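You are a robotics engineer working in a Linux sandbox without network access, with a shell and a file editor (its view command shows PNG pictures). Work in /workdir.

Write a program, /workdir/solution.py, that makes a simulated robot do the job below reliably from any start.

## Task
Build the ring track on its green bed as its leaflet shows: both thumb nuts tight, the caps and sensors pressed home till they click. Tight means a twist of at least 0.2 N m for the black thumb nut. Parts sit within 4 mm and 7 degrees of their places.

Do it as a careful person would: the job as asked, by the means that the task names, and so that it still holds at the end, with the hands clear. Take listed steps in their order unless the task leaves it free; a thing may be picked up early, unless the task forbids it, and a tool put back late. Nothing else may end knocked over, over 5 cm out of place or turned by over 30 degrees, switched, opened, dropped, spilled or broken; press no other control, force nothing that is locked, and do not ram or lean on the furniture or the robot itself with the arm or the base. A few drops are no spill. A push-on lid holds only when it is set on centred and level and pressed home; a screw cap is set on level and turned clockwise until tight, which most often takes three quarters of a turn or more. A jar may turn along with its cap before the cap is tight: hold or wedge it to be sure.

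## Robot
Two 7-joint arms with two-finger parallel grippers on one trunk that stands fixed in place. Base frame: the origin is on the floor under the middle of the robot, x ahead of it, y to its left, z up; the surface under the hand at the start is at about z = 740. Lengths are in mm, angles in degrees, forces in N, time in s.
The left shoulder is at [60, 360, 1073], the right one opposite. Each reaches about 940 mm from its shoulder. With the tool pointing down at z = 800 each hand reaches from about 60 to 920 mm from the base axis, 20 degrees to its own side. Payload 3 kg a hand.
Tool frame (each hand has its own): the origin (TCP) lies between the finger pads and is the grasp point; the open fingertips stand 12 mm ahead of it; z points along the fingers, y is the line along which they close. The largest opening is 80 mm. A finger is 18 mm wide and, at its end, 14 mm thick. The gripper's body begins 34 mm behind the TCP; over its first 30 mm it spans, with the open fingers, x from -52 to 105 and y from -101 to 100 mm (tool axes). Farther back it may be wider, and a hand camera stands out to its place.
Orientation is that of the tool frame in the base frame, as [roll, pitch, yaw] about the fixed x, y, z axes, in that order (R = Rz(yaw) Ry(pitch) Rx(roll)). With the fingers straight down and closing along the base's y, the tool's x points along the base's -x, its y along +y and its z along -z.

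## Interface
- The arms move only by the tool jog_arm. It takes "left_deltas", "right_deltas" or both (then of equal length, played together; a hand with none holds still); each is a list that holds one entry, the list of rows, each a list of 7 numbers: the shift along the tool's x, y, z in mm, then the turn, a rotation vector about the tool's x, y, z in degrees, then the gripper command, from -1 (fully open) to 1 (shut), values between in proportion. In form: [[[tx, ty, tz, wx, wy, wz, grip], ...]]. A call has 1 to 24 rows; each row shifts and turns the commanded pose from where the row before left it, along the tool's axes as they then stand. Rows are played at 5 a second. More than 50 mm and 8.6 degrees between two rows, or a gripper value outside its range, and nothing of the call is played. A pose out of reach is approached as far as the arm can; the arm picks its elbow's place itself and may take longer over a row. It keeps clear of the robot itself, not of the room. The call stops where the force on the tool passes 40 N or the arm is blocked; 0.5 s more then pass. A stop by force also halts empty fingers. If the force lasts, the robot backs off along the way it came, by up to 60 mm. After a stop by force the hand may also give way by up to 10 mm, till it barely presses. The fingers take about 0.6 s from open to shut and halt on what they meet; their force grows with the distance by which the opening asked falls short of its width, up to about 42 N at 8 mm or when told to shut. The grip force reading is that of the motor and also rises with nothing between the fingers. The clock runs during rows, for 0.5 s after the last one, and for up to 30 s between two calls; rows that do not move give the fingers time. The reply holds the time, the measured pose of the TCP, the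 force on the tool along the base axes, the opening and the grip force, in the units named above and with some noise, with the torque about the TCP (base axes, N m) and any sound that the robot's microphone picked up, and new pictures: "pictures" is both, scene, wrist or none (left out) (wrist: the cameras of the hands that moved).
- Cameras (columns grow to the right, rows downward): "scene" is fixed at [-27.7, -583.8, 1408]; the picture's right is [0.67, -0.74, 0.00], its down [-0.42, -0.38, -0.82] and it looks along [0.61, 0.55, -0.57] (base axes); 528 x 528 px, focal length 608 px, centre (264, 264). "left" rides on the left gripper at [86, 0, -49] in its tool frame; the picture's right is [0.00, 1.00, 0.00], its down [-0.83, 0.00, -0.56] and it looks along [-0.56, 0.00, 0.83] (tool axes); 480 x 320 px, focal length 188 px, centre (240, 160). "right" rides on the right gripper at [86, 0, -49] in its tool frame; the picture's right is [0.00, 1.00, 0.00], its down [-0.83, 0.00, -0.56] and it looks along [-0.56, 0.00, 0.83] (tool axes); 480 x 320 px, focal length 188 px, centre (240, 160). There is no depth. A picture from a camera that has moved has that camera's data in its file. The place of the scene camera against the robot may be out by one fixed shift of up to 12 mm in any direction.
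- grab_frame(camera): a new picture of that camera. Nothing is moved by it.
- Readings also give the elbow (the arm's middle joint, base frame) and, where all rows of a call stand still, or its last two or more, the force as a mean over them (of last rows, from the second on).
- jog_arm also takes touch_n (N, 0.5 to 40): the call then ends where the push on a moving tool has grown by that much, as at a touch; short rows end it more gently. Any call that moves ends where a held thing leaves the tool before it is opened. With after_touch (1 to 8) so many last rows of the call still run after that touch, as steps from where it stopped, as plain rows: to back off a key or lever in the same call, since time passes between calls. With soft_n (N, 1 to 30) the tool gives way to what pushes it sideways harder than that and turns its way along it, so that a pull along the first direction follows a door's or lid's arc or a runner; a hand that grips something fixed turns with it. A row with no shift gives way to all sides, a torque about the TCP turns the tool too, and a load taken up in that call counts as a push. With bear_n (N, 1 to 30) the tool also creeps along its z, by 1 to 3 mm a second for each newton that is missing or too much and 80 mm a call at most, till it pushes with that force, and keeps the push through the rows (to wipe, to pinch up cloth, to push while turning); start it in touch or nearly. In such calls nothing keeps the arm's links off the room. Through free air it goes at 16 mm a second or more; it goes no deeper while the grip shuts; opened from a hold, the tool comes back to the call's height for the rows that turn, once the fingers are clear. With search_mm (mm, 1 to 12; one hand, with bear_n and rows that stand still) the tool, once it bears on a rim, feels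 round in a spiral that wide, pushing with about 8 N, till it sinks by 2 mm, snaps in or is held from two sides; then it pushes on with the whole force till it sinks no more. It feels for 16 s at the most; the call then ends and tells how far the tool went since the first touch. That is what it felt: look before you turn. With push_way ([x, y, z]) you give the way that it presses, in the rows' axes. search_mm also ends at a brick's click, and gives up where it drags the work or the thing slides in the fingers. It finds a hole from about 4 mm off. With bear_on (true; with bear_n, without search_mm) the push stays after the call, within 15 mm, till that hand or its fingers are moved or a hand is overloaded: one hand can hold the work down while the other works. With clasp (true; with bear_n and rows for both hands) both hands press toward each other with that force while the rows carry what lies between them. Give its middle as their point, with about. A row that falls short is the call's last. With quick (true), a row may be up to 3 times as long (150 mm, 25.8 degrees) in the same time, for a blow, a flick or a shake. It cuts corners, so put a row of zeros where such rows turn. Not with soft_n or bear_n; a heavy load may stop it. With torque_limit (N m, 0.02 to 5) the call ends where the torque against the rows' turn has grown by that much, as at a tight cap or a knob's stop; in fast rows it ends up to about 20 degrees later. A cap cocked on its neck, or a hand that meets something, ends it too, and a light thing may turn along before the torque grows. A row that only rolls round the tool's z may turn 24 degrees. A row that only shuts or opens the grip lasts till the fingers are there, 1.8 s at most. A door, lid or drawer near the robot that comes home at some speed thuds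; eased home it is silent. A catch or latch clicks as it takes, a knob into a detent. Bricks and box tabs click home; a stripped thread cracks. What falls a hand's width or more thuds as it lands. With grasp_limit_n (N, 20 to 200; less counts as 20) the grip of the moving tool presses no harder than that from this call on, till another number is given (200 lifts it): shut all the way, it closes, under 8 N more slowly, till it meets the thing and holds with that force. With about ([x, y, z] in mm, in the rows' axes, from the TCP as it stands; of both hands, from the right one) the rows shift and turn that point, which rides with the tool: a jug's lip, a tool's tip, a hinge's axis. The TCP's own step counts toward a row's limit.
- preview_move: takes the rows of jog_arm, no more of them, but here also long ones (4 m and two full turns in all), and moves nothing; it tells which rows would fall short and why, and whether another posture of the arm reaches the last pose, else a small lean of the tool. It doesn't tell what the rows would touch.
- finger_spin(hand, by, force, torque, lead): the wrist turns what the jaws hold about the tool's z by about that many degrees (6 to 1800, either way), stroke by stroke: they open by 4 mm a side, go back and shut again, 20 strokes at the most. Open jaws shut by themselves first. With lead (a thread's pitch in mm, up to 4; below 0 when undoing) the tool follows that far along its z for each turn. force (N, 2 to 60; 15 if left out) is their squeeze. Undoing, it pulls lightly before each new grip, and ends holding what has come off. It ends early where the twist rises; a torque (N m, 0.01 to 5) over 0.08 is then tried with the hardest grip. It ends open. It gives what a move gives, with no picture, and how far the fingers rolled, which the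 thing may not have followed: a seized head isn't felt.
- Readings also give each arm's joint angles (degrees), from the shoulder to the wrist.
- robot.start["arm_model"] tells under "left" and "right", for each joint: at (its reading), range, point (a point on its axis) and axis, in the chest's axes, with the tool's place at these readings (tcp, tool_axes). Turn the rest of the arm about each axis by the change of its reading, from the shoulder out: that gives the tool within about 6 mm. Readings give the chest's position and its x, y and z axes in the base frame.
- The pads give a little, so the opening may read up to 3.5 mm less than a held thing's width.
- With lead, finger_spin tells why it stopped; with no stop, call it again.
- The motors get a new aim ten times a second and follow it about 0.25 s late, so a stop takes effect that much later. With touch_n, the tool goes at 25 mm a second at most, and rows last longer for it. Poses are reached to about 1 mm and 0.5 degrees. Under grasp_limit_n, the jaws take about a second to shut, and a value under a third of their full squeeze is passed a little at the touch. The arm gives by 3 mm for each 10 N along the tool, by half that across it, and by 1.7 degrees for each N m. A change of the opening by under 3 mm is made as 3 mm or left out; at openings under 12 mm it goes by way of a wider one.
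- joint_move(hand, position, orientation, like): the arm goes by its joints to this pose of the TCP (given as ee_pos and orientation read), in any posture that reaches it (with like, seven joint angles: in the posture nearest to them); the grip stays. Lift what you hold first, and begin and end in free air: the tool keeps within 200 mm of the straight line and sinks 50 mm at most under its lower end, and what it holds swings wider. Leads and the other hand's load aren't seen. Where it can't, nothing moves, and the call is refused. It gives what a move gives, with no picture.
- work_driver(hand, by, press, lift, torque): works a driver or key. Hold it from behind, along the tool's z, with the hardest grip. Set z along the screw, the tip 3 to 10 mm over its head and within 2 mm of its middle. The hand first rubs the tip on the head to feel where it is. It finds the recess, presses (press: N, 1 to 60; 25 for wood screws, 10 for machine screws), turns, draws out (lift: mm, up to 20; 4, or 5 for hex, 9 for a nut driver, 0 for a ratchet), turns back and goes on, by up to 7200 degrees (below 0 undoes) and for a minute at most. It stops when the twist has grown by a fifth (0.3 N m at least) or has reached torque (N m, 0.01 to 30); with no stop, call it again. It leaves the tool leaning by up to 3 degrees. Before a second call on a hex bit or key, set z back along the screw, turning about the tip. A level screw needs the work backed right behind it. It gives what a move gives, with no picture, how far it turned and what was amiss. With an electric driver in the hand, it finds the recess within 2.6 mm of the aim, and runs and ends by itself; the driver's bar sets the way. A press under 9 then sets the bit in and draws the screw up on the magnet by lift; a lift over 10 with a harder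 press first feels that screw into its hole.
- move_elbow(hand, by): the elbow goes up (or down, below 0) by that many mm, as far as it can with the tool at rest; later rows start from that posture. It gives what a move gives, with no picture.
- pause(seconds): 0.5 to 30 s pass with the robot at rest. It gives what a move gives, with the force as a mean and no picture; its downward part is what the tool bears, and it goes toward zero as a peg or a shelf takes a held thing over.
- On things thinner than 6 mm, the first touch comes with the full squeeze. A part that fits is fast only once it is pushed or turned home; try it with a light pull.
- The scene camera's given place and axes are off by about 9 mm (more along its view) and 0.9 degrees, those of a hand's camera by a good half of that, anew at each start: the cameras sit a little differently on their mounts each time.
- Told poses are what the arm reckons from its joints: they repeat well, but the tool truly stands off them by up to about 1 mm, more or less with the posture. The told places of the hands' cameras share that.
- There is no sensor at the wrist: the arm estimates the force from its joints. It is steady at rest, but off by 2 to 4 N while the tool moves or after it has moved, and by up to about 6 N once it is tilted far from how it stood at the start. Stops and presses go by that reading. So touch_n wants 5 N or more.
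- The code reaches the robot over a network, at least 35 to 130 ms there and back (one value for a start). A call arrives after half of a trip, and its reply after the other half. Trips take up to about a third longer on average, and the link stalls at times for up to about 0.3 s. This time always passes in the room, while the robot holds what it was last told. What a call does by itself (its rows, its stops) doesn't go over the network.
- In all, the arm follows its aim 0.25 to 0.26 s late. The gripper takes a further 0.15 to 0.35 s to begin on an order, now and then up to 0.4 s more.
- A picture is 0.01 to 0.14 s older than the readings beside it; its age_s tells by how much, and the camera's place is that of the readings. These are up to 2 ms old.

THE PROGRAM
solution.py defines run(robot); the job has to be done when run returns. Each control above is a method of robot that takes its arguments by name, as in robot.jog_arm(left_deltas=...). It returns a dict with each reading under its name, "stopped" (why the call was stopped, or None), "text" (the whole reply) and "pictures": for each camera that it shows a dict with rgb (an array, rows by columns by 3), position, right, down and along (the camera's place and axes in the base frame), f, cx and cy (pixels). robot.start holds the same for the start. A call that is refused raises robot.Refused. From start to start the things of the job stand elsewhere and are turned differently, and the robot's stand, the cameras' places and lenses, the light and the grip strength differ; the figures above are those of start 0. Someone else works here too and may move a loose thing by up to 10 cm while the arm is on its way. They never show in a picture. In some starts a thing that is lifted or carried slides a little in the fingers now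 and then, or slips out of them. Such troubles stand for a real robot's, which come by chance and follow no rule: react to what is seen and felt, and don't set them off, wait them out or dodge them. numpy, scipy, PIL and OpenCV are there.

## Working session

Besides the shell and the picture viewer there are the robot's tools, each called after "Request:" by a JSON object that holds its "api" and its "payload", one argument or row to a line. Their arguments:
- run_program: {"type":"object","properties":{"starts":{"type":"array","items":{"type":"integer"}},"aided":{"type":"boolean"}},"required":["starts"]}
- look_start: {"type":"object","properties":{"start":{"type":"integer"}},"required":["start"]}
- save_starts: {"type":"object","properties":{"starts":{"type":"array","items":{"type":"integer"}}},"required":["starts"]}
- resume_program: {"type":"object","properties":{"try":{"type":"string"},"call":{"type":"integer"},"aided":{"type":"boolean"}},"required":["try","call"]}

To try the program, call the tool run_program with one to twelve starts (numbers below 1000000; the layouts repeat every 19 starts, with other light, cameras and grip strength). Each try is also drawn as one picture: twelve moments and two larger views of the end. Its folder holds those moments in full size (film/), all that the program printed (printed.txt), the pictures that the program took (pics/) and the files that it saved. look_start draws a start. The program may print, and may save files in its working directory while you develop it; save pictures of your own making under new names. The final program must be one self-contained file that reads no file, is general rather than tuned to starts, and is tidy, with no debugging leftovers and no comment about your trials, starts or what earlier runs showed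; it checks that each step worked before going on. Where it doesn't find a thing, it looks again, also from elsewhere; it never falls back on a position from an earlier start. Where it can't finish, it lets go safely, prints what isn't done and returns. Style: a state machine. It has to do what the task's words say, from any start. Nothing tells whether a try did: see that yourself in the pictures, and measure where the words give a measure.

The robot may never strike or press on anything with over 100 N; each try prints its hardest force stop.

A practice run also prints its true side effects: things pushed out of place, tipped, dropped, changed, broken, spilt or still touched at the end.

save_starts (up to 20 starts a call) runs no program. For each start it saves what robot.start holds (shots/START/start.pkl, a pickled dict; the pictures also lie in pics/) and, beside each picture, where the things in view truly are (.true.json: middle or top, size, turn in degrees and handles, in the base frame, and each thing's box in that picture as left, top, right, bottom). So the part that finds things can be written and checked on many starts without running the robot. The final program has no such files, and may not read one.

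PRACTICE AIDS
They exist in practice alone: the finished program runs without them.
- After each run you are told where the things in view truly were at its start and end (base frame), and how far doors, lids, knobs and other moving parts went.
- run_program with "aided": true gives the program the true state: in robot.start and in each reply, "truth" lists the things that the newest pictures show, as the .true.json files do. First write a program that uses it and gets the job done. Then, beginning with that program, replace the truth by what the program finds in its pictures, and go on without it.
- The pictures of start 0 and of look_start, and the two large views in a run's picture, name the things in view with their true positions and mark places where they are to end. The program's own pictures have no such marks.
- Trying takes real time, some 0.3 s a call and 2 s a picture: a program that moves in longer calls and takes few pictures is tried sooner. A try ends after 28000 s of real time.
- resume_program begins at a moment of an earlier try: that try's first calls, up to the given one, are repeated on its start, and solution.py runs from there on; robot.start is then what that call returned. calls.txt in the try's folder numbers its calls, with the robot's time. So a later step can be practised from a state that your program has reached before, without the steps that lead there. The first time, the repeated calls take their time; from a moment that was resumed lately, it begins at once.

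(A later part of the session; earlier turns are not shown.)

```bash
cd /workdir && cat src/c_vision.py src/d_finder.py
```

```text
# ----------------------------------------------------------------------------------------------
# Pictures
# ----------------------------------------------------------------------------------------------

# Each paint's brightness, red and blue against the table's (logarithms), as one or two ranges.
PAINTS = {
    "blue": [((-1.6, 0.3), (-0.7, -0.1), (0.33, 1.1))],
    "brass": [((-1.8, 0.6), (0.08, 0.36), (-1.7, -0.48))],
    "copper": [((-1.6, -0.3), (0.26, 0.85), (-1.1, -0.15))],
    "dark": [((-3.2, -0.5), (-0.15, 0.1), (0.025, 0.26)), ((-3.4, -1.0), (-0.15, 0.3), (-0.2, 0.26))],
    "green": [((-1.6, 0.0), (-0.9, -0.2), (-0.25, 0.15))],
    "grey": [((-0.6, 0.8), (-0.11, -0.01), (0.052, 0.19))],
    "hole": [((-3.8, -0.6), (-1.5, 2.0), (-2.0, 2.0))],
    "orange": [((-1.9, 0.4), (0.27, 0.8), (-0.95, -0.16))],
    "red": [((-1.6, 0.1), (0.65, 1.8), (-0.38, 0.15))],
    "steel": [((-1.1, 0.8), (-0.12, 0.1), (0.025, 0.19))],
    "table": [((-0.9, 0.35), (-0.035, 0.035), (-0.05, 0.04))],
    "tape": [((-0.5, 0.3), (0.0, 0.16), (-0.75, -0.02))],
    "white": [((-0.5, 0.8), (-0.08, 0.01), (0.03, 0.14))],
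    "wood": [((-1.2, 0.2), (0.08, 0.28), (-0.46, -0.12))],
    "yellow": [((-1.5, 0.5), (0.03, 0.24), (-1.2, -0.38))],
}
ALIKE = {"brass": ["yellow"], "yellow": ["brass"], "copper": ["orange"], "orange": ["copper"],
         "white": ["grey", "steel"], "grey": ["white", "steel"], "steel": ["grey", "white"]}


def finger_solids(width):
    tip = box(-9.5, 9.5, 0, 14, -10, 12)
    shank = Solid(box(-11, 11, 8, 28, -42, 0).low, box(-10, 10, 3, 15, -42, -5).high, None)
    return [solid.moved(turn(z=side) @ shift(y=width / 2))
            for side in (0, 180) for solid in (tip, shank)]


def tones(rgb):
    logs = np.log(rgb + 6.0)
    return np.stack([np.log(rgb.mean(-1) + 6.0), logs[..., 0] - logs[..., 1],
                     logs[..., 2] - logs[..., 1]], -1)


def blur(image, sigma):
    return cv2.GaussianBlur(np.asarray(image, np.float32), (0, 0), sigma)


def read(image, pixels, interpolation=cv2.INTER_LINEAR):
    """The image's values at a two-dimensional array of pixels."""
    pixels = pixels.astype(np.float32)
    return cv2.remap(image, pixels[..., 0], pixels[..., 1], interpolation,
                     borderMode=cv2.BORDER_REPLICATE)


@dataclass
class Camera:
    """A hand camera: its pose on the tool, and the tone that the table has in it."""
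    mount: np.ndarray
    table_tone: np.ndarray = None


class View:
    """A hand camera's picture with the pose that it was taken from."""

    def __init__(self, picture, camera, tool, width):
        self.rgb, self.camera, self.tool, self.width = picture["rgb"], camera, tool, width
        self.focal = picture["f"]
        self.centre = np.array([picture["cx"], picture["cy"]]) - 0.5
        self.size = np.array(self.rgb.shape[1::-1])
        self.soft = blur(self.rgb, 0.6)
        self._tones, self._open, self._paints = None, None, {}

    @property
    def pose(self):
        return self.tool @ self.camera.mount

    def pixels(self, points):
        """Where points that are given in the camera's frame show."""
        return points[..., :2] / np.maximum(points[..., 2:], 1.0) * self.focal + self.centre

    def project(self, points):
        return self.pixels(carry(inv(self.pose), points))

    def ground(self, pixels, height):
        """Where the rays through these pixels meet a level."""
        flat = (np.asarray(pixels, float) - self.centre) / self.focal
        pose = self.pose
        rays = flat @ pose[:3, :2].T + pose[:3, 2]
        return pose[:3, 3] + rays * (height - pose[2, 3]) / np.minimum(rays[..., 2:], -1e-3)

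    def outline(self, solid, pose):
        """The outline in the picture of a solid with that pose in the camera's frame."""
        corners = carry(pose, solid.corners)
        ahead, behind = corners[corners[:, 2] > 8], corners[corners[:, 2] <= 8]
        if len(ahead) and len(behind):
            a, b = ahead[:, None], behind[None]
            cuts = a + (b - a) * (a[..., 2:] - 8) / (a[..., 2:] - b[..., 2:])
            ahead = np.vstack([ahead, cuts.reshape(-1, 3)])
        if not len(ahead):
            return np.full((3, 2), -10.0)
        return cv2.convexHull(self.pixels(ahead).astype(np.float32))[:, 0]

    def cover(self, bodies, grow=0):
        """The mask of what these (solid, pose) pairs cover."""
        mask = np.zeros(self.rgb.shape[:2], np.uint8)
        to_camera = inv(self.pose)
        for solid, pose in bodies:
            outline = self.outline(solid, to_camera @ pose)
            cv2.fillConvexPoly(mask, np.round(outline * 16).astype(np.int32), 1, shift=4)
        return cv2.dilate(mask, np.ones((2 * grow + 1,) * 2, np.uint8)) > 0

    @property
    def open(self):
        """The mask of what the hand itself doesn't hide."""
        if self._open is None:
            own = finger_solids(self.width + 2) + [box(-22, 22, -101, 101, -100, -36)]
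            self._open = ~self.cover([(solid, self.tool) for solid in own], 3)
            self._open[[0, -1]] = self._open[:, [0, -1]] = False
        return self._open

    @property
    def tones(self):
        """Each pixel's tone against that of the table around it."""
        if self._tones is None:
            tone = tones(self.soft) - self.camera.table_tone
            small = cv2.resize(tone, None, fx=0.25, fy=0.25, interpolation=cv2.INTER_AREA)
            around = np.zeros_like(small)
            for spread, sigma in (((0.5, 0.04, 0.04), 16), ((0.25, 0.025, 0.025), 7)):
                weight = np.exp(-0.5 * (((small - around) / spread) ** 2).sum(-1))
                weight *= self.open[2::4, 2::4]
                around = ((blur(small * weight[..., None], sigma) + 0.01 * around)
                          / (blur(weight, sigma)[..., None] + 0.01))
            self._tones = (tone - cv2.resize(around, tuple(self.size))).astype(np.float32)
        return self._tones

    def paint(self, name):
        """How much each pixel looks like that paint, from 0 to 1."""
        if name not in self._paints:
            margins = [(np.minimum(self.tones - low, high - self.tones) / (high - low)).min(-1)
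                       for low, high in np.array(PAINTS[name], np.float32).transpose(0, 2, 1)]
            self._paints[name] = np.clip(0.5 + 5 * np.max(margins, 0), 0, 1)
        return self._paints[name]

    def edge_points(self, shape, pose, screens=()):
        """The shape's visible edge points: indices, pixels, normals and weights.

        The pose is in the camera's frame; screens are (solid, pose) pairs that may hide it."""
        shown = shape.seen_from(inv(pose)[:3, 3])
        pixels = self.pixels(carry(pose, shape.points[shown]))
        shown = shown[((pixels > 4) & (pixels < self.size - 5)).all(1)]
        shown = shown[carry(pose, shape.points[shown])[:, 2] > 15]
        for solid, place in [(s, self.tool) for s in finger_solids(self.width + 2)] + list(screens):
            to_solid = inv(place) @ self.pose
            points = carry(to_solid @ pose, shape.points[shown])
            shown = shown[~solid.hides(to_solid[:3, 3], points, 1.0 if place is self.tool else -0.5)]
        pixels = self.pixels(carry(pose, shape.points[shown]))
        along = self.pixels(carry(pose, shape.points[shown] + shape.steps[shown])) - pixels
        weights = np.minimum(norm(along, axis=1) / 3, 1)
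        return shown, pixels, unit(along)[:, ::-1] * [-1, 1], weights

    def find_edges(self, pixels, normals, reach):
        """How far along each normal the likeliest edge lies, and how distinct it is."""
        if not len(pixels):
            return np.zeros(0), np.zeros(0)
        steps = np.arange(-reach - 1, reach + 1.01, 0.5)
        line = pixels[:, None] + steps[:, None] * normals[:, None]
        along = (normals[:, ::-1] * [1.2, -1.2])[:, None]
        profile = sum(read(self.soft, line + k * along, cv2.INTER_CUBIC) for k in (-1, 0, 1)) / 3
        slope = norm(profile[:, 2:] - profile[:, :-2], axis=2)
        steps, before, here, after = steps[2:-2], slope[:, :-2], slope[:, 1:-1], slope[:, 2:]
        score = np.minimum(here, 25) * np.exp(-(steps / reach) ** 2)
        score *= (here >= before) & (here > after)
        best = np.arange(len(pixels)), score.argmax(1)
        before, here, after = before[best], here[best], after[best]
        strength = np.clip((here - 2.5) / 8, 0, 1) * (score[best] > 0)
        peak = 0.25 * (before - after) / np.minimum(before - 2 * here + after, -1e-6)
        return np.where(strength > 0, steps[best[1]] + peak, 0), strength


def fit_edges(shots, place, spread, reaches=(4, 3, 2, 2, 1.5), screens=(), start=None):
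    """Lay shapes on the edges in pictures.

    shots are (view, shape) pairs; place(x) gives each shape's pose in its camera's frame; spread
    tells how far from zero each x may be expected. Returns x and the share of edges found."""
    spread = np.array(spread, float)
    x = np.zeros(len(spread)) if start is None else start
    for reach in reaches:
        matches, weights, total = [], [], 1e-6
        for (view, shape), pose in zip(shots, place(x)):
            shown, pixels, normals, weight = view.edge_points(shape, pose, screens)
            offsets, strength = view.find_edges(pixels, normals, reach)
            matches.append((view, shape.points[shown], pixels + offsets[:, None] * normals, normals))
            weights.append(weight * strength)
            total += weight.sum()
        weights = np.concatenate(weights)

        def misses(values):
            return np.concatenate([((view.pixels(carry(pose, points)) - found) * normals).sum(1)
                                   for (view, points, found, normals), pose
                                   in zip(matches, place(values))])

        miss = misses(x)
        slopes = np.array([(misses(x + d) - miss) / 1e-3 for d in np.eye(len(x)) * 1e-3]).T
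        step = np.zeros(len(x))
        for scale in (reach / 2, reach / 3, reach / 4, reach / 4):
            weight = weights / (1 + ((miss + slopes @ step) / scale) ** 2) ** 2
            step = -np.linalg.solve(slopes.T @ (slopes * weight[:, None]) + np.diag(spread ** -2),
                                    slopes.T @ (weight * miss) + x / spread ** 2)
        x = x + step
    return x, (weights * (np.abs(miss + slopes @ step) < 0.8)).sum() / total


class Grid:
    """A level map of the table, on which what several pictures show is laid together."""

    def __init__(self, frame, low, high, cell):
        self.frame, self.low, self.cell = frame, np.array(low, float), cell
        self.x, self.y = np.meshgrid(*(np.arange(a, b, cell) for a, b in zip(low, high)))

    def points(self, height):
        return carry(self.frame, np.stack([self.x, self.y, np.full(self.x.shape, height)], -1))

    def place(self, column, row, yaw=0.0):
        return self.frame @ shift(*(self.low + self.cell * np.array([column, row]))) @ turn(z=yaw)

    def gather(self, views, images, height, masks=None):
        """The images' mean on the level at that height, near and steep views counting most."""
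        points = self.points(height)
        total, weights = np.zeros(self.x.shape), np.zeros(self.x.shape)
        for view, image, mask in zip(views, images, masks or [view.open for view in views]):
            pixels = view.project(points)
            sight = view.pose[:3, 3] - points
            weight = read(mask.astype(np.float32), pixels)
            weight = weight * (200 * sight[..., 2] / (sight ** 2).sum(-1)) ** 2
            total += weight * read(image, pixels)
            weights += weight
        return (total / (weights + 0.01)).astype(np.float32)

    def bare(self, views, paints=("table",)):
        """The mask of where any of the pictures shows the table itself."""
        points = self.points(0)
        return np.max([read(view.paint(paint) * view.open, view.project(points))
                       for view in views for paint in paints], 0) > 0.6

    def best_rectangle(self, shares, length, width, yaws):
        """The pose of the rectangle that stands out most on a map, and by how much."""
        half = math.ceil((math.hypot(length, width) / 2 + 12) / self.cell)
        cells = np.stack(np.meshgrid(*[np.arange(-half, half + 1) * self.cell] * 2), -1)
        best = (-1.0, None)
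        for yaw in yaws:
            beyond = (np.abs(cells @ turn(z=yaw)[:2, :2]) - [length / 2, width / 2]).max(-1)
            inside, rim = beyond < 0, (beyond > 2) & (beyond < 12)
            kernel = (inside / inside.sum() - rim / rim.sum()).astype(np.float32)
            scores = cv2.filter2D(shares, -1, kernel, borderType=cv2.BORDER_CONSTANT)
            _, score, _, (column, row) = cv2.minMaxLoc(scores)
            best = max(best, (score, self.place(column, row, yaw)), key=score)
        return best


def learn_table_tone(views, frame, low, high):
    """Take the table's tone in a camera from what its pictures show of that patch."""
    points = Grid(frame, low, high, 6).points(0)
    seen = []
    for view in views:
        pixels = view.project(points)
        seen.append(read(tones(view.soft), pixels)[read(view.open.astype(np.float32), pixels) > 0.9])
    views[0].camera.table_tone = np.median(np.vstack(seen), 0)


def find_bed(views):
    """The bed's rough pose, or None."""
    grid = Grid(shift(z=TABLE_Z), (250, -500), (1050, 500), 4)
    green = grid.gather(views, [view.paint("green") for view in views], 15)
    score, pose = grid.best_rectangle(green, 226, 68, range(-130, -49, 4))
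    return pose if score > 0.3 else None


def calibrate(views, bed):
    """Find how the camera sits on the tool from its pictures of the bare bed.

    Returns the camera's mount, the bed's pose and the share of edges found."""
    mount = views[0].camera.mount
    spread = np.array([5, 5, 5, 0.5, 0.5, 0.5, 15, 15, 1, 4.0])

    def bed_at(x):
        return bed @ shift(*x[6:9]) @ turn(z=x[9])

    def place(x):
        return [inv(view.tool @ mount @ nudge(x[:6])) @ bed_at(x) for view in views]

    outlines = []
    for view in views:
        outline = copy.copy(view)
        outline.soft = np.dstack([blur(view.paint("green") * 120, 1.5)] * 3)
        outlines.append((outline, BED_OUTLINE))
    x, _ = fit_edges(outlines, place, spread, (24, 20, 16, 12, 9, 6))
    x, share = fit_edges([(view, BED) for view in views], place, spread,
                         (5, 4, 3, 3, 2, 2, 1.5), start=x)
    return mount @ nudge(x[:6]), bed_at(x), share


ON_LEVEL = (4, 4, 0.3, 0.2, 0.2, 12)
IN_SLOT = (2, 3, 0.4, 4, 1, 2)
ASKEW = (4, 4, 4, 10, 10, 12)
IN_PLACE = (0.6, 0.6, 0.1, 0.05, 0.05, 0.2)


class Finder:
    """Finds parts in a few pictures. known are the things that may hide them or look like them."""

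    def __init__(self, views, known):
        self.views, self.known = views, known
        self._evidence, self._hidden = {}, {}

    def evidence(self, view, paint):
        """Each pixel's word for (1) or against (-1) that paint; 0 where it can't tell."""
        if view not in self._hidden:
            self._hidden[view] = view.cover(bodies_of(self.known), 1)
        if (view, paint) not in self._evidence:
            alike = [pair for pair in bodies_of(self.known) if pair[0].paint in ALIKE.get(paint, ())
                     or pair[0].paint in (paint, None)]
            word = view.paint(paint) - (1 - view.paint(paint)) * (0.4 + 0.6 * view.paint("table"))
            word[~view.open | view.cover(alike, 1) | (self._hidden[view] & (word < 0))] = 0
            self._evidence[view, paint] = word
        return self._evidence[view, paint]

    def match(self, view, kind, pose, reach):
        """The word for a part at each shift of up to reach pixels, the most that it could be
        without a shift, and the part's area."""
        to_camera, eye = inv(view.pose) @ pose, carry(inv(pose), view.pose[:3, 3])
        solids = [s for s in kind.shape.solids if not s.mark or s.normals[-1] @ eye > s.offsets[-1]]
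        solids.sort(key=lambda s: (s.mark, round(carry(pose, s.middle)[2]), -norm(s.middle - eye)))
        outlines = [view.outline(solid, to_camera) for solid in solids]
        low = np.clip(np.vstack(outlines).min(0) - 6, 0, view.size - 2).astype(int)
        high = np.clip(np.vstack(outlines).max(0) + 7, low + 1, view.size).astype(int)
        paints = sorted({solid.paint for solid in solids})
        labels = np.zeros((high - low)[::-1], np.uint8)
        for solid, outline in zip(solids, outlines):
            cv2.fillConvexPoly(labels, np.round((outline - low) * 16).astype(np.int32),
                               paints.index(solid.paint) + 1, shift=4)
        rim = (cv2.dilate(labels, np.ones((7, 7), np.uint8)) > 0) & (labels == 0)
        total, most = 0, 0
        for index, paint in enumerate(paints):
            window = np.pad(self.evidence(view, paint), reach)[low[1]:high[1] + 2 * reach,
                                                               low[0]:high[0] + 2 * reach]
            mask = labels == index + 1
            total = total + cv2.matchTemplate(window, mask.astype(np.float32), cv2.TM_CCORR)
            most += np.count_nonzero(window[reach:, reach:][:mask.shape[0], :mask.shape[1]][mask])
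            if paint == kind.paint:
                total -= cv2.matchTemplate(np.maximum(window, 0), rim.astype(np.float32), cv2.TM_CCORR)
        return total, most, np.count_nonzero(labels)

    def best_views(self, kind, pose, count):
        """The nearest and steepest views of those that show most of a part."""
        worth = []
        for view in self.views:
            _, most, area = self.match(view, kind, pose, 0)
            pixels = view.project(carry(pose, kind.shape.corners))
            framed = ((pixels > 0) & (pixels < view.size)).all(1).mean()
            sight = view.pose[:3, 3] - pose[:3, 3]
            worth.append((framed + 0.1) * (most / (area + 1) * sight[2] / (sight @ sight)) ** 2)
        order = np.argsort(worth)[::-1][:count]
        return [self.views[i] for i in order if worth[i] >= 0.1 * max(worth)]

    def likeness(self, views, kind, pose):
        total, most, area = np.sum([(t.item(), m, a) for t, m, a in
                                    (self.match(view, kind, pose, 0) for view in views)], 0)
        return total / (0.7 * most + 0.3 * area + 20)

    def misses(self, thing):
        """Whether the pictures give a good look at a thing's place, and don't show it there."""
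        views = [view for view in self.views if norm(view.pose[:3, 3] - thing.middle) < 300]
        sums = np.array([(t.item(), m, a) for t, m, a in
                         (self.match(view, thing.kind, thing.pose, 0) for view in views)
                         if m > max(0.8 * a, 100)]).reshape(-1, 3).sum(0)
        return sums[0] < -0.6 * sums[1]

    def slide(self, view, kind, pose, millimetres):
        """Shift a part on its level to where the picture shows it best."""
        middle = carry(pose, kind.shape.middle)
        reach = math.ceil(millimetres * view.focal / norm(middle - view.pose[:3, 3]))
        _, best, _, where = cv2.minMaxLoc(self.match(view, kind, pose, reach)[0])
        moved = view.ground(view.project(middle) + where - reach, middle[2])
        return best, shift(*(moved - middle)) @ pose

    def screens(self, point):
        """The known bodies that may hide a part at that point."""
        return bodies_of(thing for thing in self.known if thing.kind.paint
                         and norm(thing.middle - point) < thing.kind.shape.radius + 100)

    def refine(self, views, kind, pose, spread=ON_LEVEL, reaches=(4, 3, 2, 1.5)):
        """Lay a part on its edges; spread is along the base's axes. Returns how sure, and where."""
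        middle = shift(*carry(pose, kind.shape.middle))

        def at(x):
            return middle @ nudge(x) @ inv(middle) @ pose

        x, share = fit_edges([(view, kind.shape) for view in views],
                             lambda x: [inv(view.pose) @ at(x) for view in views],
                             spread, reaches, self.screens(middle[:3, 3]))
        return (share + self.likeness(views, kind, at(x))) / 2, at(x)

    def follow(self, kind, pose, spread=ON_LEVEL, millimetres=8):
        """Find a part again near that pose. Returns how sure, and where."""
        views = self.best_views(kind, pose, 3)
        _, slid = self.slide(views[0], kind, pose, millimetres)
        return max((self.refine(views, kind, start, spread) for start in (pose, slid)), key=score)

    def in_hand(self, kind, held, taken):
        """A part's pose on the tool, after how sure that is. It was last held so, and first taken
        so, but may have slid or swung since."""
        view = self.views[0]
        screens = self.screens(carry(view.tool @ held, kind.shape.middle))

        def refined(start):
            x, share = fit_edges([(view, kind.shape)],
                                 lambda x: [inv(view.camera.mount) @ nudge(x) @ start],
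                                 (1.5, 0.5, 1, 0.5, 2, 0.5), (4, 3, 2, 1.5), screens)
            pose = nudge(x) @ start
            return (2 * share + max(looks(pose), 0)) / 3, pose

        def looks(pose):
            return self.likeness([view], kind, view.tool @ pose)

        starts = [nudge((x, 0, z, 0, swing, 0)) @ held for x in (-4, 0, 4) for z in (-4, 0, 3, 6, 10)
                  for swing in (-24, -15, -7, 0, 7, 15, 24)]
        sure, pose = max(refined(held), refined(taken), key=score)
        other = max(map(refined, sorted(starts, key=looks)[-5:]), key=score)
        if other[0] > max(sure + 0.08, 0.5):
            return other
        return sure, pose if sure > 0.35 else held

    def spots(self, kind, grid):
        """Places on the grid's level where the pictures show that kind's paint."""
        lying = kind.lying(np.eye(4), kind.ways_up[0])
        corners = carry(lying, np.vstack([solid.corners for solid in kind.shape.solids
                                          if solid.paint == kind.paint]))
        words = [self.evidence(view, kind.paint) for view in self.views]
        shares = grid.gather(self.views, [np.maximum(word, 0) for word in words],
                             0.7 * corners[:, 2].max(), [word != 0 for word in words])
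        if kind.long:
            score, spot = grid.best_rectangle(shares, *np.ptp(corners, axis=0)[:2], range(0, 180, 3))
            return [spot] if score > 0.2 else []
        blobs = blur(shares, 5 / grid.cell) - 0.7 * blur(shares, 25 / grid.cell)
        peaks = (blobs > 0.15) & (blobs == ndimage.maximum_filter(blobs, int(30 / grid.cell)))
        cells = sorted(np.argwhere(peaks), key=lambda cell: -blobs[tuple(cell)])
        return [grid.place(column, row) for row, column in cells[:12]]

    def settle(self, kind, spot, ways_up):
        """The likeliest pose of such a part near the spot, after how sure that is."""
        best = (-1.0, None)
        for way_up in ways_up:
            level = [twin for twin in kind.twins if (way_up @ twin @ inv(way_up))[2, 2] > 0.999]
            yaws = (0, 180) if kind.long else range(0, 360 // len(level), 15)
            poses = [kind.lying(spot @ turn(z=yaw), way_up) for yaw in yaws]
            views = self.best_views(kind, poses[0], 3)
            tries = [self.slide(views[0], kind, pose, min(0.7 * kind.shape.radius, 24)) for pose in poses]
            tries.sort(key=score, reverse=True)
            for _, pose in tries[:2]:
                if self.likeness(views, kind, pose) > 0.1:
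                    best = max(best, self.refine(views, kind, pose), key=score)
        return best

    def climb(self, views, kind, pose):
        """Shift and tip a part for as long as that makes it cover its paint better."""
        best = self.likeness(views, kind, pose)
        sight = unit(carry(pose, kind.shape.middle) - views[0].pose[:3, 3])
        for size in (6, 6, 6, 3, 3, 1.5):
            angle = min(math.degrees(1.5 * size / kind.shape.radius), 4 * size)
            middle = shift(*kind.shape.middle)
            for sign, axis in itertools.product((1, -1), np.vstack([sight, np.eye(3)])):
                for other in (shift(*sign * size * axis) @ pose,
                              pose @ middle @ turn(*sign * angle * axis) @ inv(middle)):
                    best, pose = max((best, pose), (self.likeness(views, kind, other), other), key=score)
        return pose

    def settle_anyhow(self, kind, spot):
        """Like settle, for a part that may lie any way up, or lean on something."""
        level = sorted((self.settle(kind, spot, [way_up]) for way_up in kind.ways_up), key=score)
        best = level[-1]
        for _, pose in level[-2:]:
            if pose is not None and propped(Thing(kind, pose), self.known, 12):
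                views = self.best_views(kind, pose, 3)
                pose = self.climb(views, kind, pose)
                sure, pose = self.refine(views, kind, pose, ASKEW, (5, 4, 3, 2, 1.5))
                if propped(Thing(kind, pose), self.known, 3):
                    best = max(best, (sure - 0.05, pose), key=score)
        return best

    def find(self, kinds, grids, strayed):
        """The parts of these kinds that lie on the grids' levels, the surest first."""
        guesses, found = [], []
        for kind, grid in itertools.product(kinds, grids):
            for spot in self.spots(kind, grid):
                if not strayed:
                    guesses.append((*self.settle(kind, spot, kind.ways_up[:1]), kind))
                elif grid is grids[0] or propped(Thing(kind, kind.lying(spot, kind.ways_up[0])), self.known, 5):
                    guesses.append((*self.settle_anyhow(kind, spot), kind))
        for sure, pose, kind in sorted(guesses, key=score, reverse=True):
            thing = Thing(kind, pose, strayed)
            if sure > 0.5 and not any(overlap(thing, other) for other in found + self.known):
                found.append(thing)
        return found


def propped(thing, others, distance):
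    """Whether a thing comes that near to one of the others."""
    points = carry(thing.pose, thing.kind.shape.points[::2])
    return any(solid.distance(carry(inv(pose), points)).min() < distance
               for solid, pose in bodies_of(other for other in others if norm(other.middle - thing.middle)
                                            < other.kind.shape.radius + thing.kind.shape.radius + distance))


def overlap(a, b):
    """Whether two things can't both be where they are."""
    core = carry(a.pose, 0.7 * a.kind.shape.points[::5] + 0.3 * a.kind.shape.middle)
    core = carry(inv(b.pose), np.vstack([core, a.middle]))
    return any(solid.distance(core).min() < 0 for solid in b.kind.shape.bodies)


def find_leaflet(views, bed):
    """The leaflet's pose, from the foot of the patch of table that it hides."""
    grid = Grid(bed, (-350, 40), (350, 300), 2)
    hidden = 1.0 - grid.bare(views)
    x, y = np.meshgrid(np.arange(-230, 231, 2.0), np.arange(-60, 61, 2.0))
    best = (0.0, None)
    for yaw in range(-8, 9):
        along, back, _ = carry(turn(z=-yaw), np.stack([x, y, 0 * x], -1)).T
        inside = (np.abs(along) < 210) & (back > 0) & (back < 20)
        rim = (np.abs(along) < 226) & (back > -16) & (back < 20) & ~inside
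        kernel = (inside / inside.sum() - rim / rim.sum()).T
        _, score, _, cell = cv2.minMaxLoc(cv2.filter2D(hidden, -1, kernel))
        best = max(best, (score, grid.place(*cell, yaw)), key=score)
    return best[1] if best[0] > 0.3 else None
```

```bash
cd /workdir && cat src/e_arm.py src/f_plan.py src/g_steps.py
```

```text
# ----------------------------------------------------------------------------------------------
# The arms
# ----------------------------------------------------------------------------------------------

DOWN = turn(y=180)
OPEN = 80.0
SHORT = "a pose is out of reach"


class Blocked(Exception):
    """A move through what was thought to be free air was stopped."""


class OutOfReach(Blocked):
    """The arm can't get to a pose."""


def lean_of(pose):
    """The rotation vector by which a tool leans away from pointing straight down."""
    return unit(np.cross(-UP, pose[:3, 2])) * angle_between(-UP, pose[:3, 2])


class Arm:
    """One arm. aim is its commanded pose, and bed the bed's pose as this arm reckons it."""

    def __init__(self, robot, side):
        self.robot, self.side, self.reply = robot, side, robot.start
        model, picture = robot.start["arm_model"][side], robot.start["pictures"][side]
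        self.shoulder = np.add(robot.start["chest position"], model["point"][0])
        self.outward = np.sign(self.shoulder[1])
        self.upper_arm, self.forearm = norm(np.diff(np.array(model["point"])[[0, 3, 4]], axis=0), axis=1)
        self.mid_roll = self.outward * np.mean(model["range"][6])
        self.free_roll = np.ptp(model["range"][6]) / 2
        camera = shift(*picture["position"])
        camera[:3, :3] = Rotation.from_matrix(
            np.transpose([picture["right"], picture["down"], picture["along"]])).as_matrix()
        self.camera = Camera(inv(self.pose) @ camera)
        self.aim, self.opening = self.pose, OPEN
        self.bed = None
        self.parked = self.clicked = False
        self.out_of_reach = []

    def reading(self, name):
        return self.reply[f"{self.side}_{name}"]

    @property
    def pose(self):
        pose = shift(*self.reading("ee_pos"))
        pose[:3, :3] = Rotation.from_euler("xyz", self.reading("orientation"), True).as_matrix()
        return pose

    @property
    def width(self):
        return self.reading("grip_width")

    @property
    def holding(self):
        return self.opening == 0 and self.width > 1.5

    def wrist(self, pose):
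        """Where the wrist is from the shoulder."""
        return carry(pose, (0, 0, -207)) - self.shoulder

    def roll(self, pose):
        """About how far the last joint stands from the middle of its range."""
        yaw = heading(-(turn(*-lean_of(pose)) @ pose)[:3, 0])
        return wrap(yaw - heading(self.wrist(pose)) - self.mid_roll)

    def strain(self, pose):
        """How awkward a pose is for this arm with its elbow up; infinite where it is out of reach."""
        wrist, roll = self.wrist(pose), abs(self.roll(pose))
        outward = unit(wrist * (1, 1, 0))
        joint = wrist - 88 * carry(turn(*lean_of(pose)), outward)
        stretch = norm(joint)
        if (not 225 < stretch < 700 or roll > self.free_roll - 10
                or self.shoulder[2] + joint[2] < TABLE_Z + 115
                or any(np.less(gap(pose, other), (40, 25)).all() for other in self.out_of_reach)):
            return math.inf
        at_wrist = math.acos((self.forearm ** 2 + stretch ** 2 - self.upper_arm ** 2)
                             / (2 * self.forearm * stretch))
        ahead = math.atan2(pose[:3, 2] @ outward, -pose[2, 2])
        aside = abs(math.degrees(math.asin(pose[1, 2] * outward[0] - pose[0, 2] * outward[1])))
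        bend = 78 + math.degrees(math.asin(joint[2] / stretch) - at_wrist - ahead)
        if bend < 0 and math.hypot(bend, aside) > 28:
            return math.inf
        return ((roll / 130) ** 4 + (max(stretch - 620, 280 - stretch, 0) / 40) ** 2
                + max(15 - bend, 0) * (aside + 10) / 300)

    def between(self, a, b, step, step_angle):
        """Poses from a to b that roll the way the last joint allows."""
        start, end = ([*pose[:3, 3], *lean_of(pose),
                       self.roll(pose) + self.mid_roll + heading(self.wrist(pose))]
                      for pose in (a, b))
        change = np.subtract(end, start)
        count = max(norm(change[:3]) / step, (norm(change[3:6]) + abs(change[6])) / step_angle, 1)
        return [nudge(values[:6]) @ turn(z=values[6]) @ DOWN
                for values in np.linspace(start, end, math.ceil(count) + 1)[1:]]

    def path(self, corners, step=45, step_angle=8.4):
        """Poses through the corners, with a halt at each."""
        return [pose for a, b in zip(corners, corners[1:]) if not np.allclose(a, b, 0, 1e-4)
                for pose in self.between(a, b, step, step_angle) + [b]]

    def rows(self, poses):
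        steps = [inv(a) @ b for a, b in zip([self.aim] + poses, poses)]
        return [np.round([*step[:3, 3], *turn_of(step), 1 - 2 * self.opening / OPEN], 4).tolist()
                for step in steps]

    def jog(self, poses, pictures="none", **options):
        """Play one row for each pose. Returns why that was stopped, or None."""
        self.reply = self.robot.jog_arm(pictures=pictures, **options,
                                        **{f"{self.side}_deltas": [self.rows(poses)]})
        self.clicked |= bool(re.search("heard:.*(snap|click)", self.reply["text"]))
        miss = inv(poses[-1]) @ self.pose
        short = re.search(r"out of reach.*row (\d+)", self.reply["text"])
        if self.reply["stopped"] or "bear_n" in options:
            self.aim = self.pose
        elif np.less(gap(poses[-1], self.pose), (6, 3)).all():
            self.aim = poses[-1] @ nudge(0.2 * np.r_[miss[:3, 3], turn_of(miss)])
        elif short:
            self.aim = poses[int(short[1]) - 1]
            return SHORT
        else:
            self.aim = self.pose
        return self.reply["stopped"]

    def feel(self, corners, step=45, **options):
        """Go through the corners till something stops the hand, and tell what."""
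        poses, self.parked = self.path([self.aim] + corners, step), False
        for first in range(0, len(poses), 24):
            stop = self.jog(poses[first:first + 24], **options)
            if stop == SHORT:
                self.out_of_reach.append(corners[-1])
                self.jog(self.path([self.aim, self.pose])[:24])
                raise OutOfReach(f"the {self.side} arm fell short")
            if stop:
                return stop
        return None

    def move(self, *corners, step=45):
        stop = self.feel(list(corners), step)
        if stop:
            raise Blocked(f"the {self.side} arm was stopped: {stop}")

    def reaches(self, corners):
        poses = self.path([self.aim] + corners, 2000, 90)
        rows = [row for row in self.rows(poses) if any(row[:6])]
        text = self.robot.preview_move(**{f"{self.side}_deltas": [rows[:24]]})["text"]
        return "fall short" not in text

    def open(self, width):
        self.opening = min(width, OPEN)
        self.jog([self.aim] * 2)

    def look(self):
        self.jog([self.aim], pictures="wrist")
        return View(self.reply["pictures"][self.side], self.camera, self.pose, self.width)

    def bear(self, force, way, rows=6, **options):
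        """Creep that way (base axes) till the hand pushes with the force."""
        return self.jog([self.aim] * rows, bear_n=force, **options,
                        push_way=(self.aim[:3, :3].T @ way).tolist())

    def spin(self, **options):
        self.reply = self.robot.finger_spin(hand=self.side, **options)
        self.aim, self.opening = self.pose, self.width
        return self.reply["text"]


# ----------------------------------------------------------------------------------------------
# Grips and ways that keep clear of everything
# ----------------------------------------------------------------------------------------------

HAND_BODY = [Solid(block(66, 210, -105, 0).low, block(42, 204, -36, -35).high, None),
             block(66, 200, -152, -105), rod(94, -300, -110), box(-53, 0, -16, 16, -78, -43),
             block(28, 32, -13, 13).moved(shift(88, 0, -62) @ turn(y=-34)),
             block(60, 32, -6, 6).moved(shift(55, 0, -80) @ turn(y=-25))]
TIP_GAP = 1.5
MOST_COST = 45.0


@functools.lru_cache
def hand_solids(opening):
    return finger_solids(opening) + HAND_BODY


class Obstacles:
    def __init__(self, things, table):
        self.bodies, self.table = bodies_of(things), table
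        corners = [carry(pose, solid.corners) for solid, pose in self.bodies]
        self.low = np.array([points.min(0) for points in corners])
        self.high = np.array([points.max(0) for points in corners])

    def clearance(self, solids, pose, enough=10.0):
        """How far the solids with that pose are from the nearest thing, up to enough."""
        least, back = enough, inv(pose)
        for solid in solids:
            corners = carry(pose, solid.corners)
            if solid in HAND_BODY:
                least = min(least, corners[:, 2].min() - self.table)
            near = (self.low < corners.max(0) + least) & (self.high > corners.min(0) - least)
            for other, place in itertools.compress(self.bodies, near.all(1)):
                between = back @ place
                least = min(least, solid.distance(carry(between, other.points)).min(),
                            other.distance(carry(inv(between), solid.points)).min())
                if least < 0:
                    return least
        return least

    def crowding(self, tool, opening, way=UP):
        """The cost of the hand's nearness to things as it comes down that way to the pose."""
        least = 10.0
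        for height in (0, 12, 30, 55, 85):
            least = self.clearance(hand_solids(opening), shift(*height * way) @ tool, least)
            if least < 1:
                return math.inf
        return 12 / least - 1.2

    def route(self, arm, start, goal, solids):
        """Corners of a low, clear way for a hand made of these solids, or None."""
        middle = (start[:3, 3] + goal[:3, 3]) / 2
        front = carry(arm.bed, (np.clip(carry(inv(arm.bed), middle)[0], -170, 400), -130, 0))
        best = (0.0, None)
        for height in self.table + np.array([40, 55, 70, 90, 110, 130, 150, 170, 190, 215, 240]):
            first, last = (shift(z=max(height - pose[2, 3], 0)) @ pose for pose in (start, goal))
            wanted = max(min(self.clearance(solids, pose, 13) for pose in (first, last)) - 1, 4)
            ways = [[shift(*(point - pose[:3, 3])[:2], max(first[2, 3], last[2, 3]) - pose[2, 3]) @ pose]
                    for point in (middle, front) for pose in (first, last)]
            for via in [[]] + ways:
                least = wanted
                for pose in arm.path([first, *via, last], 20, 10):
                    least = self.clearance(solids, pose, least)
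                    if least <= best[0]:
                        break
                if least >= wanted or least > best[0]:
                    best = (least, [first, *via, last, goal])
                if least >= wanted:
                    return best[1]
        return best[1]


@dataclass
class Plan:
    """A way to take a thing and put it somewhere.

    twin says how the thing's frame is taken, and grip is the tool's pose in that frame; the open
    fingers come down turned from it by skew. goal is where that frame goes in the bed's, from the
    side that way points to."""
    cost: float
    thing: Thing
    grip: np.ndarray
    width: float
    skew: float
    arm: Arm = None
    twin: np.ndarray = None
    opening: float = None
    goal: np.ndarray = None
    way: np.ndarray = None

    def __post_init__(self):
        self.first_grip = self.grip

    @property
    def pick(self):
        tool = self.thing.pose @ self.twin @ self.grip
        return shift(*tool[:3, 3]) @ turn(z=self.skew) @ shift(*-tool[:3, 3]) @ tool

    def place(self, height=0.0):
        return self.arm.bed @ shift(*height * self.way) @ self.goal @ self.grip

    @property
    def loaded_hand(self):
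        load = [solid.moved(inv(self.grip)) for solid in self.thing.kind.shape.bodies]
        return hand_solids(round(self.width)) + load

    def aimed(self, goals, obstacles, limit=MOST_COST):
        """This plan with the cheapest of the goals, or None."""
        tools = self.arm.bed @ np.array(goals.poses) @ self.grip
        leans = np.degrees(np.arccos(np.clip(-tools[:, 2, 2], -1, 1)))
        costs = self.cost + goals.costs + (leans / 28) ** 2
        costs += (tools[:, 0, 0] + 1) / 2 + 3 * np.maximum(-tools[:, 2, 0], 0)
        allowed = (leans < goals.lean) & (np.abs(tools[:, 2, 1]) < 0.35) & (costs < limit)
        way = self.arm.bed[:3, :3] @ goals.way
        best = cheapest([(costs[i] + self.arm.strain(tools[i]), i) for i in np.flatnonzero(allowed)],
                        lambda i: obstacles.crowding(tools[i], round(self.width + 8), way), limit)
        return best and replace(self, cost=best[0], goal=goals.poses[best[1]], way=goals.way)


@dataclass
class Goals:
    """Poses in the bed's frame, the side they are come to from, the hand's most lean, and costs."""
    poses: list
    way: np.ndarray
    lean: float
    costs: np.ndarray = 0.0


def cheapest(options, extra, limit):
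    """Of (cost, option) pairs, the cheapest once a slow extra cost is added; None over the limit."""
    best = None
    for cost, option in sorted(options, key=score):
        if cost >= limit:
            break
        cost += extra(option)
        if cost < limit:
            best, limit = (cost, option), cost
    return best


def grips_of(thing, rough):
    """Plans that hold only a grip on a thing as it lies, each with the twins that it suits.

    Rough grips may also be off the middle, shallow or skew."""
    kind, groups, floor = thing.kind, {}, thing.corners[:, 2].min()
    own = Obstacles([Thing(kind, UPRIGHT)], -math.inf)
    manners = list(itertools.product((0, 15, -15, 30, -30), (0, 6, -6), (0, 3.5),
                                     (0,) if kind.long else (0, 18, -18)) if rough else
                   itertools.product((0, 10, -10, 20, -20, 30, -30, 38, -38, 45, -45), [0], [0], [0]))
    pinches = [*kind.pinches, *kind.handles]
    for twin, (index, (pinch, width, cost)) in itertools.product(kind.twins, enumerate(pinches)):
        frame = thing.pose @ twin @ pinch
        if abs(frame[2, 1]) > (0.14 if kind.round else 0.5):
            continue
        upward = round(math.degrees(math.atan2(frame[2, 0], frame[2, 2])) / 5) * 5
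        for (lean, off, shallow, skew), flip in itertools.product(manners, (0, 180)):
            key = (index, upward % 360, lean, off, shallow, skew, flip)
            if key not in groups:
                tool = frame @ turn(y=upward) @ shift(x=off) @ turn(y=lean) @ DOWN @ turn(z=flip)
                tips = min(carry(tool, solid.corners)[:, 2].min() for solid in hand_solids(width)[:4])
                grip = inv(thing.pose @ twin) @ shift(z=max(floor + TIP_GAP - tips, 0) + shallow) @ tool
                total = cost + (abs(lean) + abs(skew)) / 10 + abs(off) / 4 + shallow / 2
                fits = own.clearance(HAND_BODY, grip) > 0
                groups[key] = (Plan(total if fits else math.inf, thing, grip, width, skew), [],
                               index < len(kind.pinches) and not rough)
            groups[key][1].append(twin)
    return sorted(groups.values(), key=lambda group: group[0].cost)


class Picker:
    """The ways to take one thing, each worked out when it is first asked for."""

    def __init__(self, thing, arms, obstacles, rough=False):
        self.obstacles, self.taken = obstacles, {}
        self.options = list(itertools.product(grips_of(thing, rough), arms))

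    def take(self, index):
        if index not in self.taken:
            (grip, twins, _), arm = self.options[index]
            plans = []
            for twin in twins:
                plan = replace(grip, arm=arm, twin=twin, opening=round(grip.width + 14))
                cost = grip.cost + 0.5 * arm.parked + arm.strain(plan.pick) + (plan.pick[0, 0] + 1) / 4
                narrow = replace(plan, opening=round(grip.width + 7 + abs(grip.skew) / 5))
                plans += [(cost, plan), (cost + 2, narrow)]
            best = cheapest(plans, lambda plan: self.obstacles.crowding(plan.pick, plan.opening), MOST_COST)
            self.taken[index] = best and replace(best[1], cost=best[0])
        return self.taken[index]

    def first(self, limit=MOST_COST):
        """Some way to take the thing for less than the limit, or None."""
        plans = (self.take(i) for i, ((grip, _, _), _) in enumerate(self.options) if grip.cost < limit)
        return next((plan for plan in plans if plan and plan.cost < limit), None)

    def plan(self, goals, exact=False):
        """The cheapest plan to bring the thing to one of the goals, or None."""
        best, limit = None, MOST_COST
        for index, ((grip, _, is_exact), _) in enumerate(self.options):
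            if grip.cost >= limit or not goals.poses:
                break
            steepest = -(np.array(goals.poses) @ grip.grip)[:, 2, 2].min()
            if (is_exact or not exact) and steepest > math.cos(math.radians(goals.lean)):
                plan = self.take(index) and self.take(index).aimed(goals, self.obstacles, limit)
                if plan:
                    best, limit = plan, plan.cost
        return best


# ----------------------------------------------------------------------------------------------
# The leaflet's steps
# ----------------------------------------------------------------------------------------------

@dataclass(eq=False)
class Step:
    """A part's place on the bed, what it sits on, how far and from which way it goes on, and how
    far the hand may lean as it does."""
    name: str
    place: np.ndarray
    base: str
    travel: float
    way: np.ndarray
    lean: float
    done: bool = False

    @property
    def kind(self):
        return KINDS[self.name.split()[-1]]

    @property
    def snaps(self):
        return self.kind.name in ("cap", "sensor")

    @property
    def goals(self):
        return Goals([self.place @ twin for twin in self.kind.twins], self.way, self.lean)


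def leaflet_steps():
    return [Step("coil", shift(0, 0, 19.5), "bed", 59, UP, 35),
            Step("left spring", shift(-59.8, 0, 23.4) @ turn(y=SLANT), "bed", 24, SLANT_UP, 70),
            Step("right spring", shift(46.2, 0, 23.4) @ turn(y=SLANT), "bed", 24, SLANT_UP, 70),
            Step("left weight", shift(-94, 0, 19.5), "bed", 27, UP, 35),
            Step("right weight", shift(94, 0, 19.5), "bed", 27, UP, 35),
            Step("left cap", shift(-94, 0, 39), "bed", 8, UP, 15),
            Step("right cap", shift(94, 0, 39), "bed", 8, UP, 15),
            Step("carrier", shift(7.5, 0, 75.4), "bed", 16, SLANT_UP, 35),
            Step("chute", shift(10, 0, 102.8), "carrier", 28, UP, 35),
            Step("rail", shift(0.5, 0, 112.6), "chute", 18, UP, 35),
            Step("left nut", shift(-28, 10, 121.6), "rail", 9, UP, 3),
            Step("right nut", shift(44, 10, 121.6), "rail", 9, UP, 3),
            Step("stop", shift(107.8, 0, 112.8), "chute", 12, UP, 35),
            Step("left sensor", shift(-77.7, -8, 113.8), "rail", 8, UP, 65),
            Step("right sensor", shift(79.3, -8, 113.8), "rail", 8, UP, 65)]
```

```bash
cd /workdir && cat src/h_world.py src/i_planner.py
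```

```text
# ----------------------------------------------------------------------------------------------
# What is known of the bench
# ----------------------------------------------------------------------------------------------

LEVELS = (0, 10, 20, 32, 46, 60, 103, 113, 122)


class World:
    """The things that stand fast, the loose parts, and the clutter that belongs to no step."""

    def __init__(self, bed):
        self.bed, self.table = bed, bed[2, 3]
        self.fast = [Thing(KINDS["bed"], bed), Thing(KINDS["surrounds"], bed)]
        self.loose, self.clutter = [], []

    def things(self, *without):
        return [thing for thing in self.fast + self.loose if thing not in without]

    def named(self, name):
        return next((thing for thing in self.fast if thing.kind.name == name), None)

    def stock(self, kind):
        return [thing for thing in self.loose if thing.kind is kind]

    def obstacles(self, *without, more=()):
        return Obstacles(self.things(*without) + self.clutter + list(more), self.table)

    def grid(self, height=0.0):
        return Grid(self.bed @ shift(z=height), BENCH_LOW, BENCH_HIGH, 3)

    def spread_of(self, thing):
        """How far a loose thing's pose may be out."""
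        kind = thing.kind
        if kind.name == "spring" and thing.pose[2, 2] > 0.9:
            return IN_SLOT
        level = min(kind.tilt_between(way_up, thing.pose) for way_up in kind.ways_up) < 2
        return ON_LEVEL if level and thing.corners[:, 2].min() < self.table + 2 else ASKEW

    def find_fixtures(self, views):
        """Find the leaflet and the rack; tell whether both are there."""
        finder, rack = Finder(views, self.fast), KINDS["rack"]
        racks = [finder.settle(rack, spot, rack.ways_up) for spot in finder.spots(rack, self.grid())]
        leaflet = find_leaflet(views, self.bed)
        if leaflet is None or not racks or racks[0][0] < 0.3:
            return False
        self.fast += [Thing(KINDS["leaflet"], leaflet), Thing(rack, racks[0][1])]
        return True

    def forget_moved(self, views):
        """Drop the loose things whose places these pictures show empty, and return them."""
        moved = [thing for thing in self.loose if Finder(views, self.things(thing)).misses(thing)]
        self.loose = [thing for thing in self.loose if thing not in moved]
        return moved

    def find_at(self, views, kind, places, count, enough):
        """Look for parts at these poses, till there are that many of the kind."""
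        for place in places:
            others = [thing for thing in self.things() if thing.kind is kind]
            if len(self.stock(kind)) < count and all(gap(place, other.pose)[0] > 15 for other in others):
                sure, pose = Finder(views, self.things()).follow(kind, place, IN_SLOT, 4)
                if sure > enough and gap(pose, place)[0] < 8:
                    self.loose.append(Thing(kind, pose))

    def find_parts(self, views, needed, strayed):
        """Look for parts till there are as many of each kind as needed says."""
        slots = [self.named("rack").pose @ slot for slot in RACK_SLOTS]
        self.find_at(views, KINDS["spring"], slots, needed["spring"], 0.33)
        grids = [self.grid(height) for height in (LEVELS if strayed else LEVELS[:1])]
        for names in (("carrier", "chute", "rail", "coil", "spring"),
                      ("weight", "cap", "nut", "stop", "sensor")):
            kinds = [KINDS[name] for name in names if len(self.stock(KINDS[name])) < needed[name]]
            if any(kind.paint == "dark" for kind in kinds):
                kinds.append(KINDS["roller"])
            for thing in Finder(views, self.things()).find(kinds, grids, strayed):
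                if len(self.stock(thing.kind)) < needed[thing.kind.name]:
                    self.loose.append(thing)

    def find_clutter(self, views):
        """Take whatever else covers the table in these pictures for something to keep clear of."""
        grid = self.grid()
        points = grid.points(0)
        looks = sum(read((view.open & ~view.cover(bodies_of(self.things()), 4)).astype(np.float32),
                         view.project(points)) * (norm(points - view.pose[:3, 3], axis=-1) < 340)
                    for view in views)
        covered = ndimage.binary_opening((looks > 1.5) & ~grid.bare(views, ("table", "tape")),
                                         np.ones((3, 3)))
        seen = points[looks > 1.5]
        self.clutter = [thing for thing in self.clutter
                        if not (norm(seen[:, :2] - thing.middle[:2], axis=1) < 30).any()]
        labels, count = ndimage.label(covered)
        for index in range(1, count + 1):
            (x, y), size, yaw = cv2.minAreaRect(points[labels == index][:, :2].astype(np.float32))
            shape = Shape([block(size[0] + 8, size[1] + 8, 0, 22)])
            self.clutter.append(Thing(fixture("clutter", shape), shift(x, y, self.table) @ turn(z=yaw)))

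    def free_spots(self, thing):
        """Places before the bed, in its frame, with room to lay a thing down; the best first."""
        room = 30 if thing.kind.long else thing.kind.shape.radius
        others = [solid.moved(inv(self.bed) @ pose)
                  for solid, pose in bodies_of(self.things(thing) + self.clutter)]
        points = Grid(np.eye(4), (-250, -180), (340, 20), 10).points(10).reshape(-1, 3)
        free = np.min([solid.distance(points) for solid in others], 0) - room
        here = carry(inv(self.bed), thing.middle)
        worth = np.minimum(free, 70) - 0.05 * norm(points - here, axis=1) - 0.03 * np.abs(points[:, 0])
        worth -= 0.5 * np.maximum(400 - carry(self.bed, points)[:, 0], 0)
        spots = []
        for index in np.argsort(-worth):
            if free[index] > 10 and all(norm(points[index] - other) > 70 for other in spots):
                spots.append(points[index])
        return [shift(x, y) for x, y, _ in spots[:8]]

    def rests(self, thing, spot, way_up):
        """The turned spots, in the bed's frame, on which a thing fits when it lies that way up."""
        obstacles, kind = self.obstacles(thing), thing.kind
        level = sum((way_up @ twin @ inv(way_up))[2, 2] > 0.999 for twin in kind.twins)
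        for yaw in range(0, 360 // level, 30):
            pose = kind.lying(spot @ turn(z=yaw), way_up)
            if ((carry(pose, kind.shape.corners)[:, :2] > BENCH_LOW).all()
                    and obstacles.clearance(kind.shape.bodies, self.bed @ pose) >= 10):
                yield spot @ turn(z=yaw)


# ----------------------------------------------------------------------------------------------
# Deciding what to move next
# ----------------------------------------------------------------------------------------------

# A part that is let go tipped by this much drops onto its face.
TIPS = [UPRIGHT, turn(y=15), turn(y=-15), turn(x=15), turn(x=-15)]


class Planner:
    def __init__(self, world, arms, steps):
        self.world, self.arms, self.steps = world, arms, steps
        self.vetted = set()

    def obstacles_at(self, step, *without):
        """What will be in the way by the time of a step."""
        earlier = [other for other in self.steps[:self.steps.index(step)] if not other.done]
        used = [thing for other in earlier if other.kind is not step.kind
                for thing in self.world.stock(other.kind)]
        built = [Thing(other.kind, self.world.bed @ other.place) for other in earlier]
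        return self.world.obstacles(*without, *used, more=built)

    def steps_for(self, thing):
        return [step for step in self.steps if step.kind is thing.kind and not step.done]

    def place(self, step):
        """A plan to bring a part straight to the step's place, or None."""
        plans = [Picker(thing, self.arms, self.world.obstacles(thing)).plan(step.goals, exact=True)
                 for thing in self.world.stock(step.kind)]
        return min(filter(None, plans), key=lambda plan: plan.cost, default=None)

    def goals_on(self, thing, spot, way_up, outlook=True):
        """The ways to lay a thing down there. With outlook, each costs what its next move will."""
        kind, poses, costs = thing.kind, [], []
        for rest in self.world.rests(thing, spot, way_up):
            cost = self.cost_from(thing, rest, way_up) if outlook else 0
            for tip, twin in itertools.product(TIPS, kind.twins):
                poses.append(kind.lying(rest, tip @ way_up) @ twin)
                costs.append(cost + 10 * (tip is not UPRIGHT))
        return Goals(poses, UP, 48, np.array(costs))

    def cost_from(self, thing, rest, way_up):
        kind, step = thing.kind, self.steps_for(thing)[0]
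        laid = Thing(kind, self.world.bed @ kind.lying(rest, way_up))
        picker = Picker(laid, self.arms, self.obstacles_at(step, thing))
        plan = picker.plan(step.goals, exact=True)
        if not plan and way_up is not kind.ways_up[0]:
            plan = picker.plan(self.goals_on(thing, rest, kind.ways_up[0], outlook=False))
        return plan.cost / 2 if plan else math.inf

    def shift(self, thing):
        """A plan to lay a thing on a free spot, as near to its usual way up as can be, or None."""
        for rough in (False, True):
            picker = Picker(thing, self.arms, self.world.obstacles(thing), rough)
            if not picker.first():
                continue
            for way_up, spot in itertools.product(thing.kind.ways_up, self.world.free_spots(thing)):
                plan = (picker.plan(self.goals_on(thing, spot, way_up, outlook=False))
                        and picker.plan(self.goals_on(thing, spot, way_up)))
                if plan:
                    return plan
        return None

    def lay_down(self, plan):
        """The plan for a part in the hand, changed so that it goes to a free spot; or None."""
        thing, obstacles = plan.thing, self.world.obstacles(plan.thing)
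        plans = (replace(plan, cost=0).aimed(self.goals_on(thing, spot, way_up, outlook=False), obstacles)
                 for way_up, spot in itertools.product(thing.kind.ways_up, self.world.free_spots(thing)))
        return next(filter(None, plans), None)

    def free(self, thing, waiting=()):
        """A plan to shift a thing, or else a neighbour that keeps the hand from it; or None."""
        plan = self.shift(thing)
        if plan or len(waiting) > 1:
            return plan
        bare = self.world.obstacles(*(set(self.world.loose) - set(waiting)))
        wish = Picker(thing, self.arms, bare).first() or Picker(thing, self.arms, bare, rough=True).first()
        return wish and self.clear(wish.pick, wish.opening, (*waiting, thing))

    def clear(self, tool, opening, waiting):
        """A plan to take a loose thing out of the way of a hand with that pose, or None."""
        near = [(Obstacles([thing], -math.inf).crowding(tool, opening), thing)
                for thing in self.world.loose if thing not in waiting]
        plans = (self.free(thing, waiting) for cost, thing in sorted(near, key=score, reverse=True) if cost > 1)
        return next(filter(None, plans), None)

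    def will_be_walled_in(self, thing):
        if np.greater(np.abs(carry(inv(self.world.bed), thing.middle)[:2]), (230, 180)).any():
            return False
        now = Picker(thing, self.arms, self.world.obstacles(*self.world.loose))
        later = Picker(thing, self.arms, self.obstacles_at(self.steps_for(thing)[-1], *self.world.loose))
        return not later.first(8) and (now.first(8) or not later.first(14))

    def make_room(self, step):
        """A plan to move a part that would be hard to take by the time it is needed, or None."""
        for thing in self.world.loose:
            if thing.kind is not step.kind and thing not in self.vetted:
                plan = self.will_be_walled_in(thing) and self.free(thing)
                if plan:
                    return plan
                self.vetted.add(thing)
        return None

    def prepare(self, step):
        """A plan that brings the step nearer when its part can't go straight to its place."""
        stock, bare = self.world.stock(step.kind), self.world.obstacles(*self.world.loose)
        for thing in stock:
            wish = Picker(thing, self.arms, bare).plan(step.goals, exact=True)
            plan = wish and (self.clear(wish.place(), wish.opening, [thing])
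                             or self.clear(wish.pick, wish.opening, [thing])) or self.free(thing)
            if plan:
                return plan
        handy = Thing(step.kind, self.world.bed @ step.kind.lying(shift(y=-130), step.kind.ways_up[0]))
        wish = Picker(handy, self.arms, bare).plan(step.goals, exact=True)
        return wish and self.clear(wish.place(), wish.opening, stock)
```

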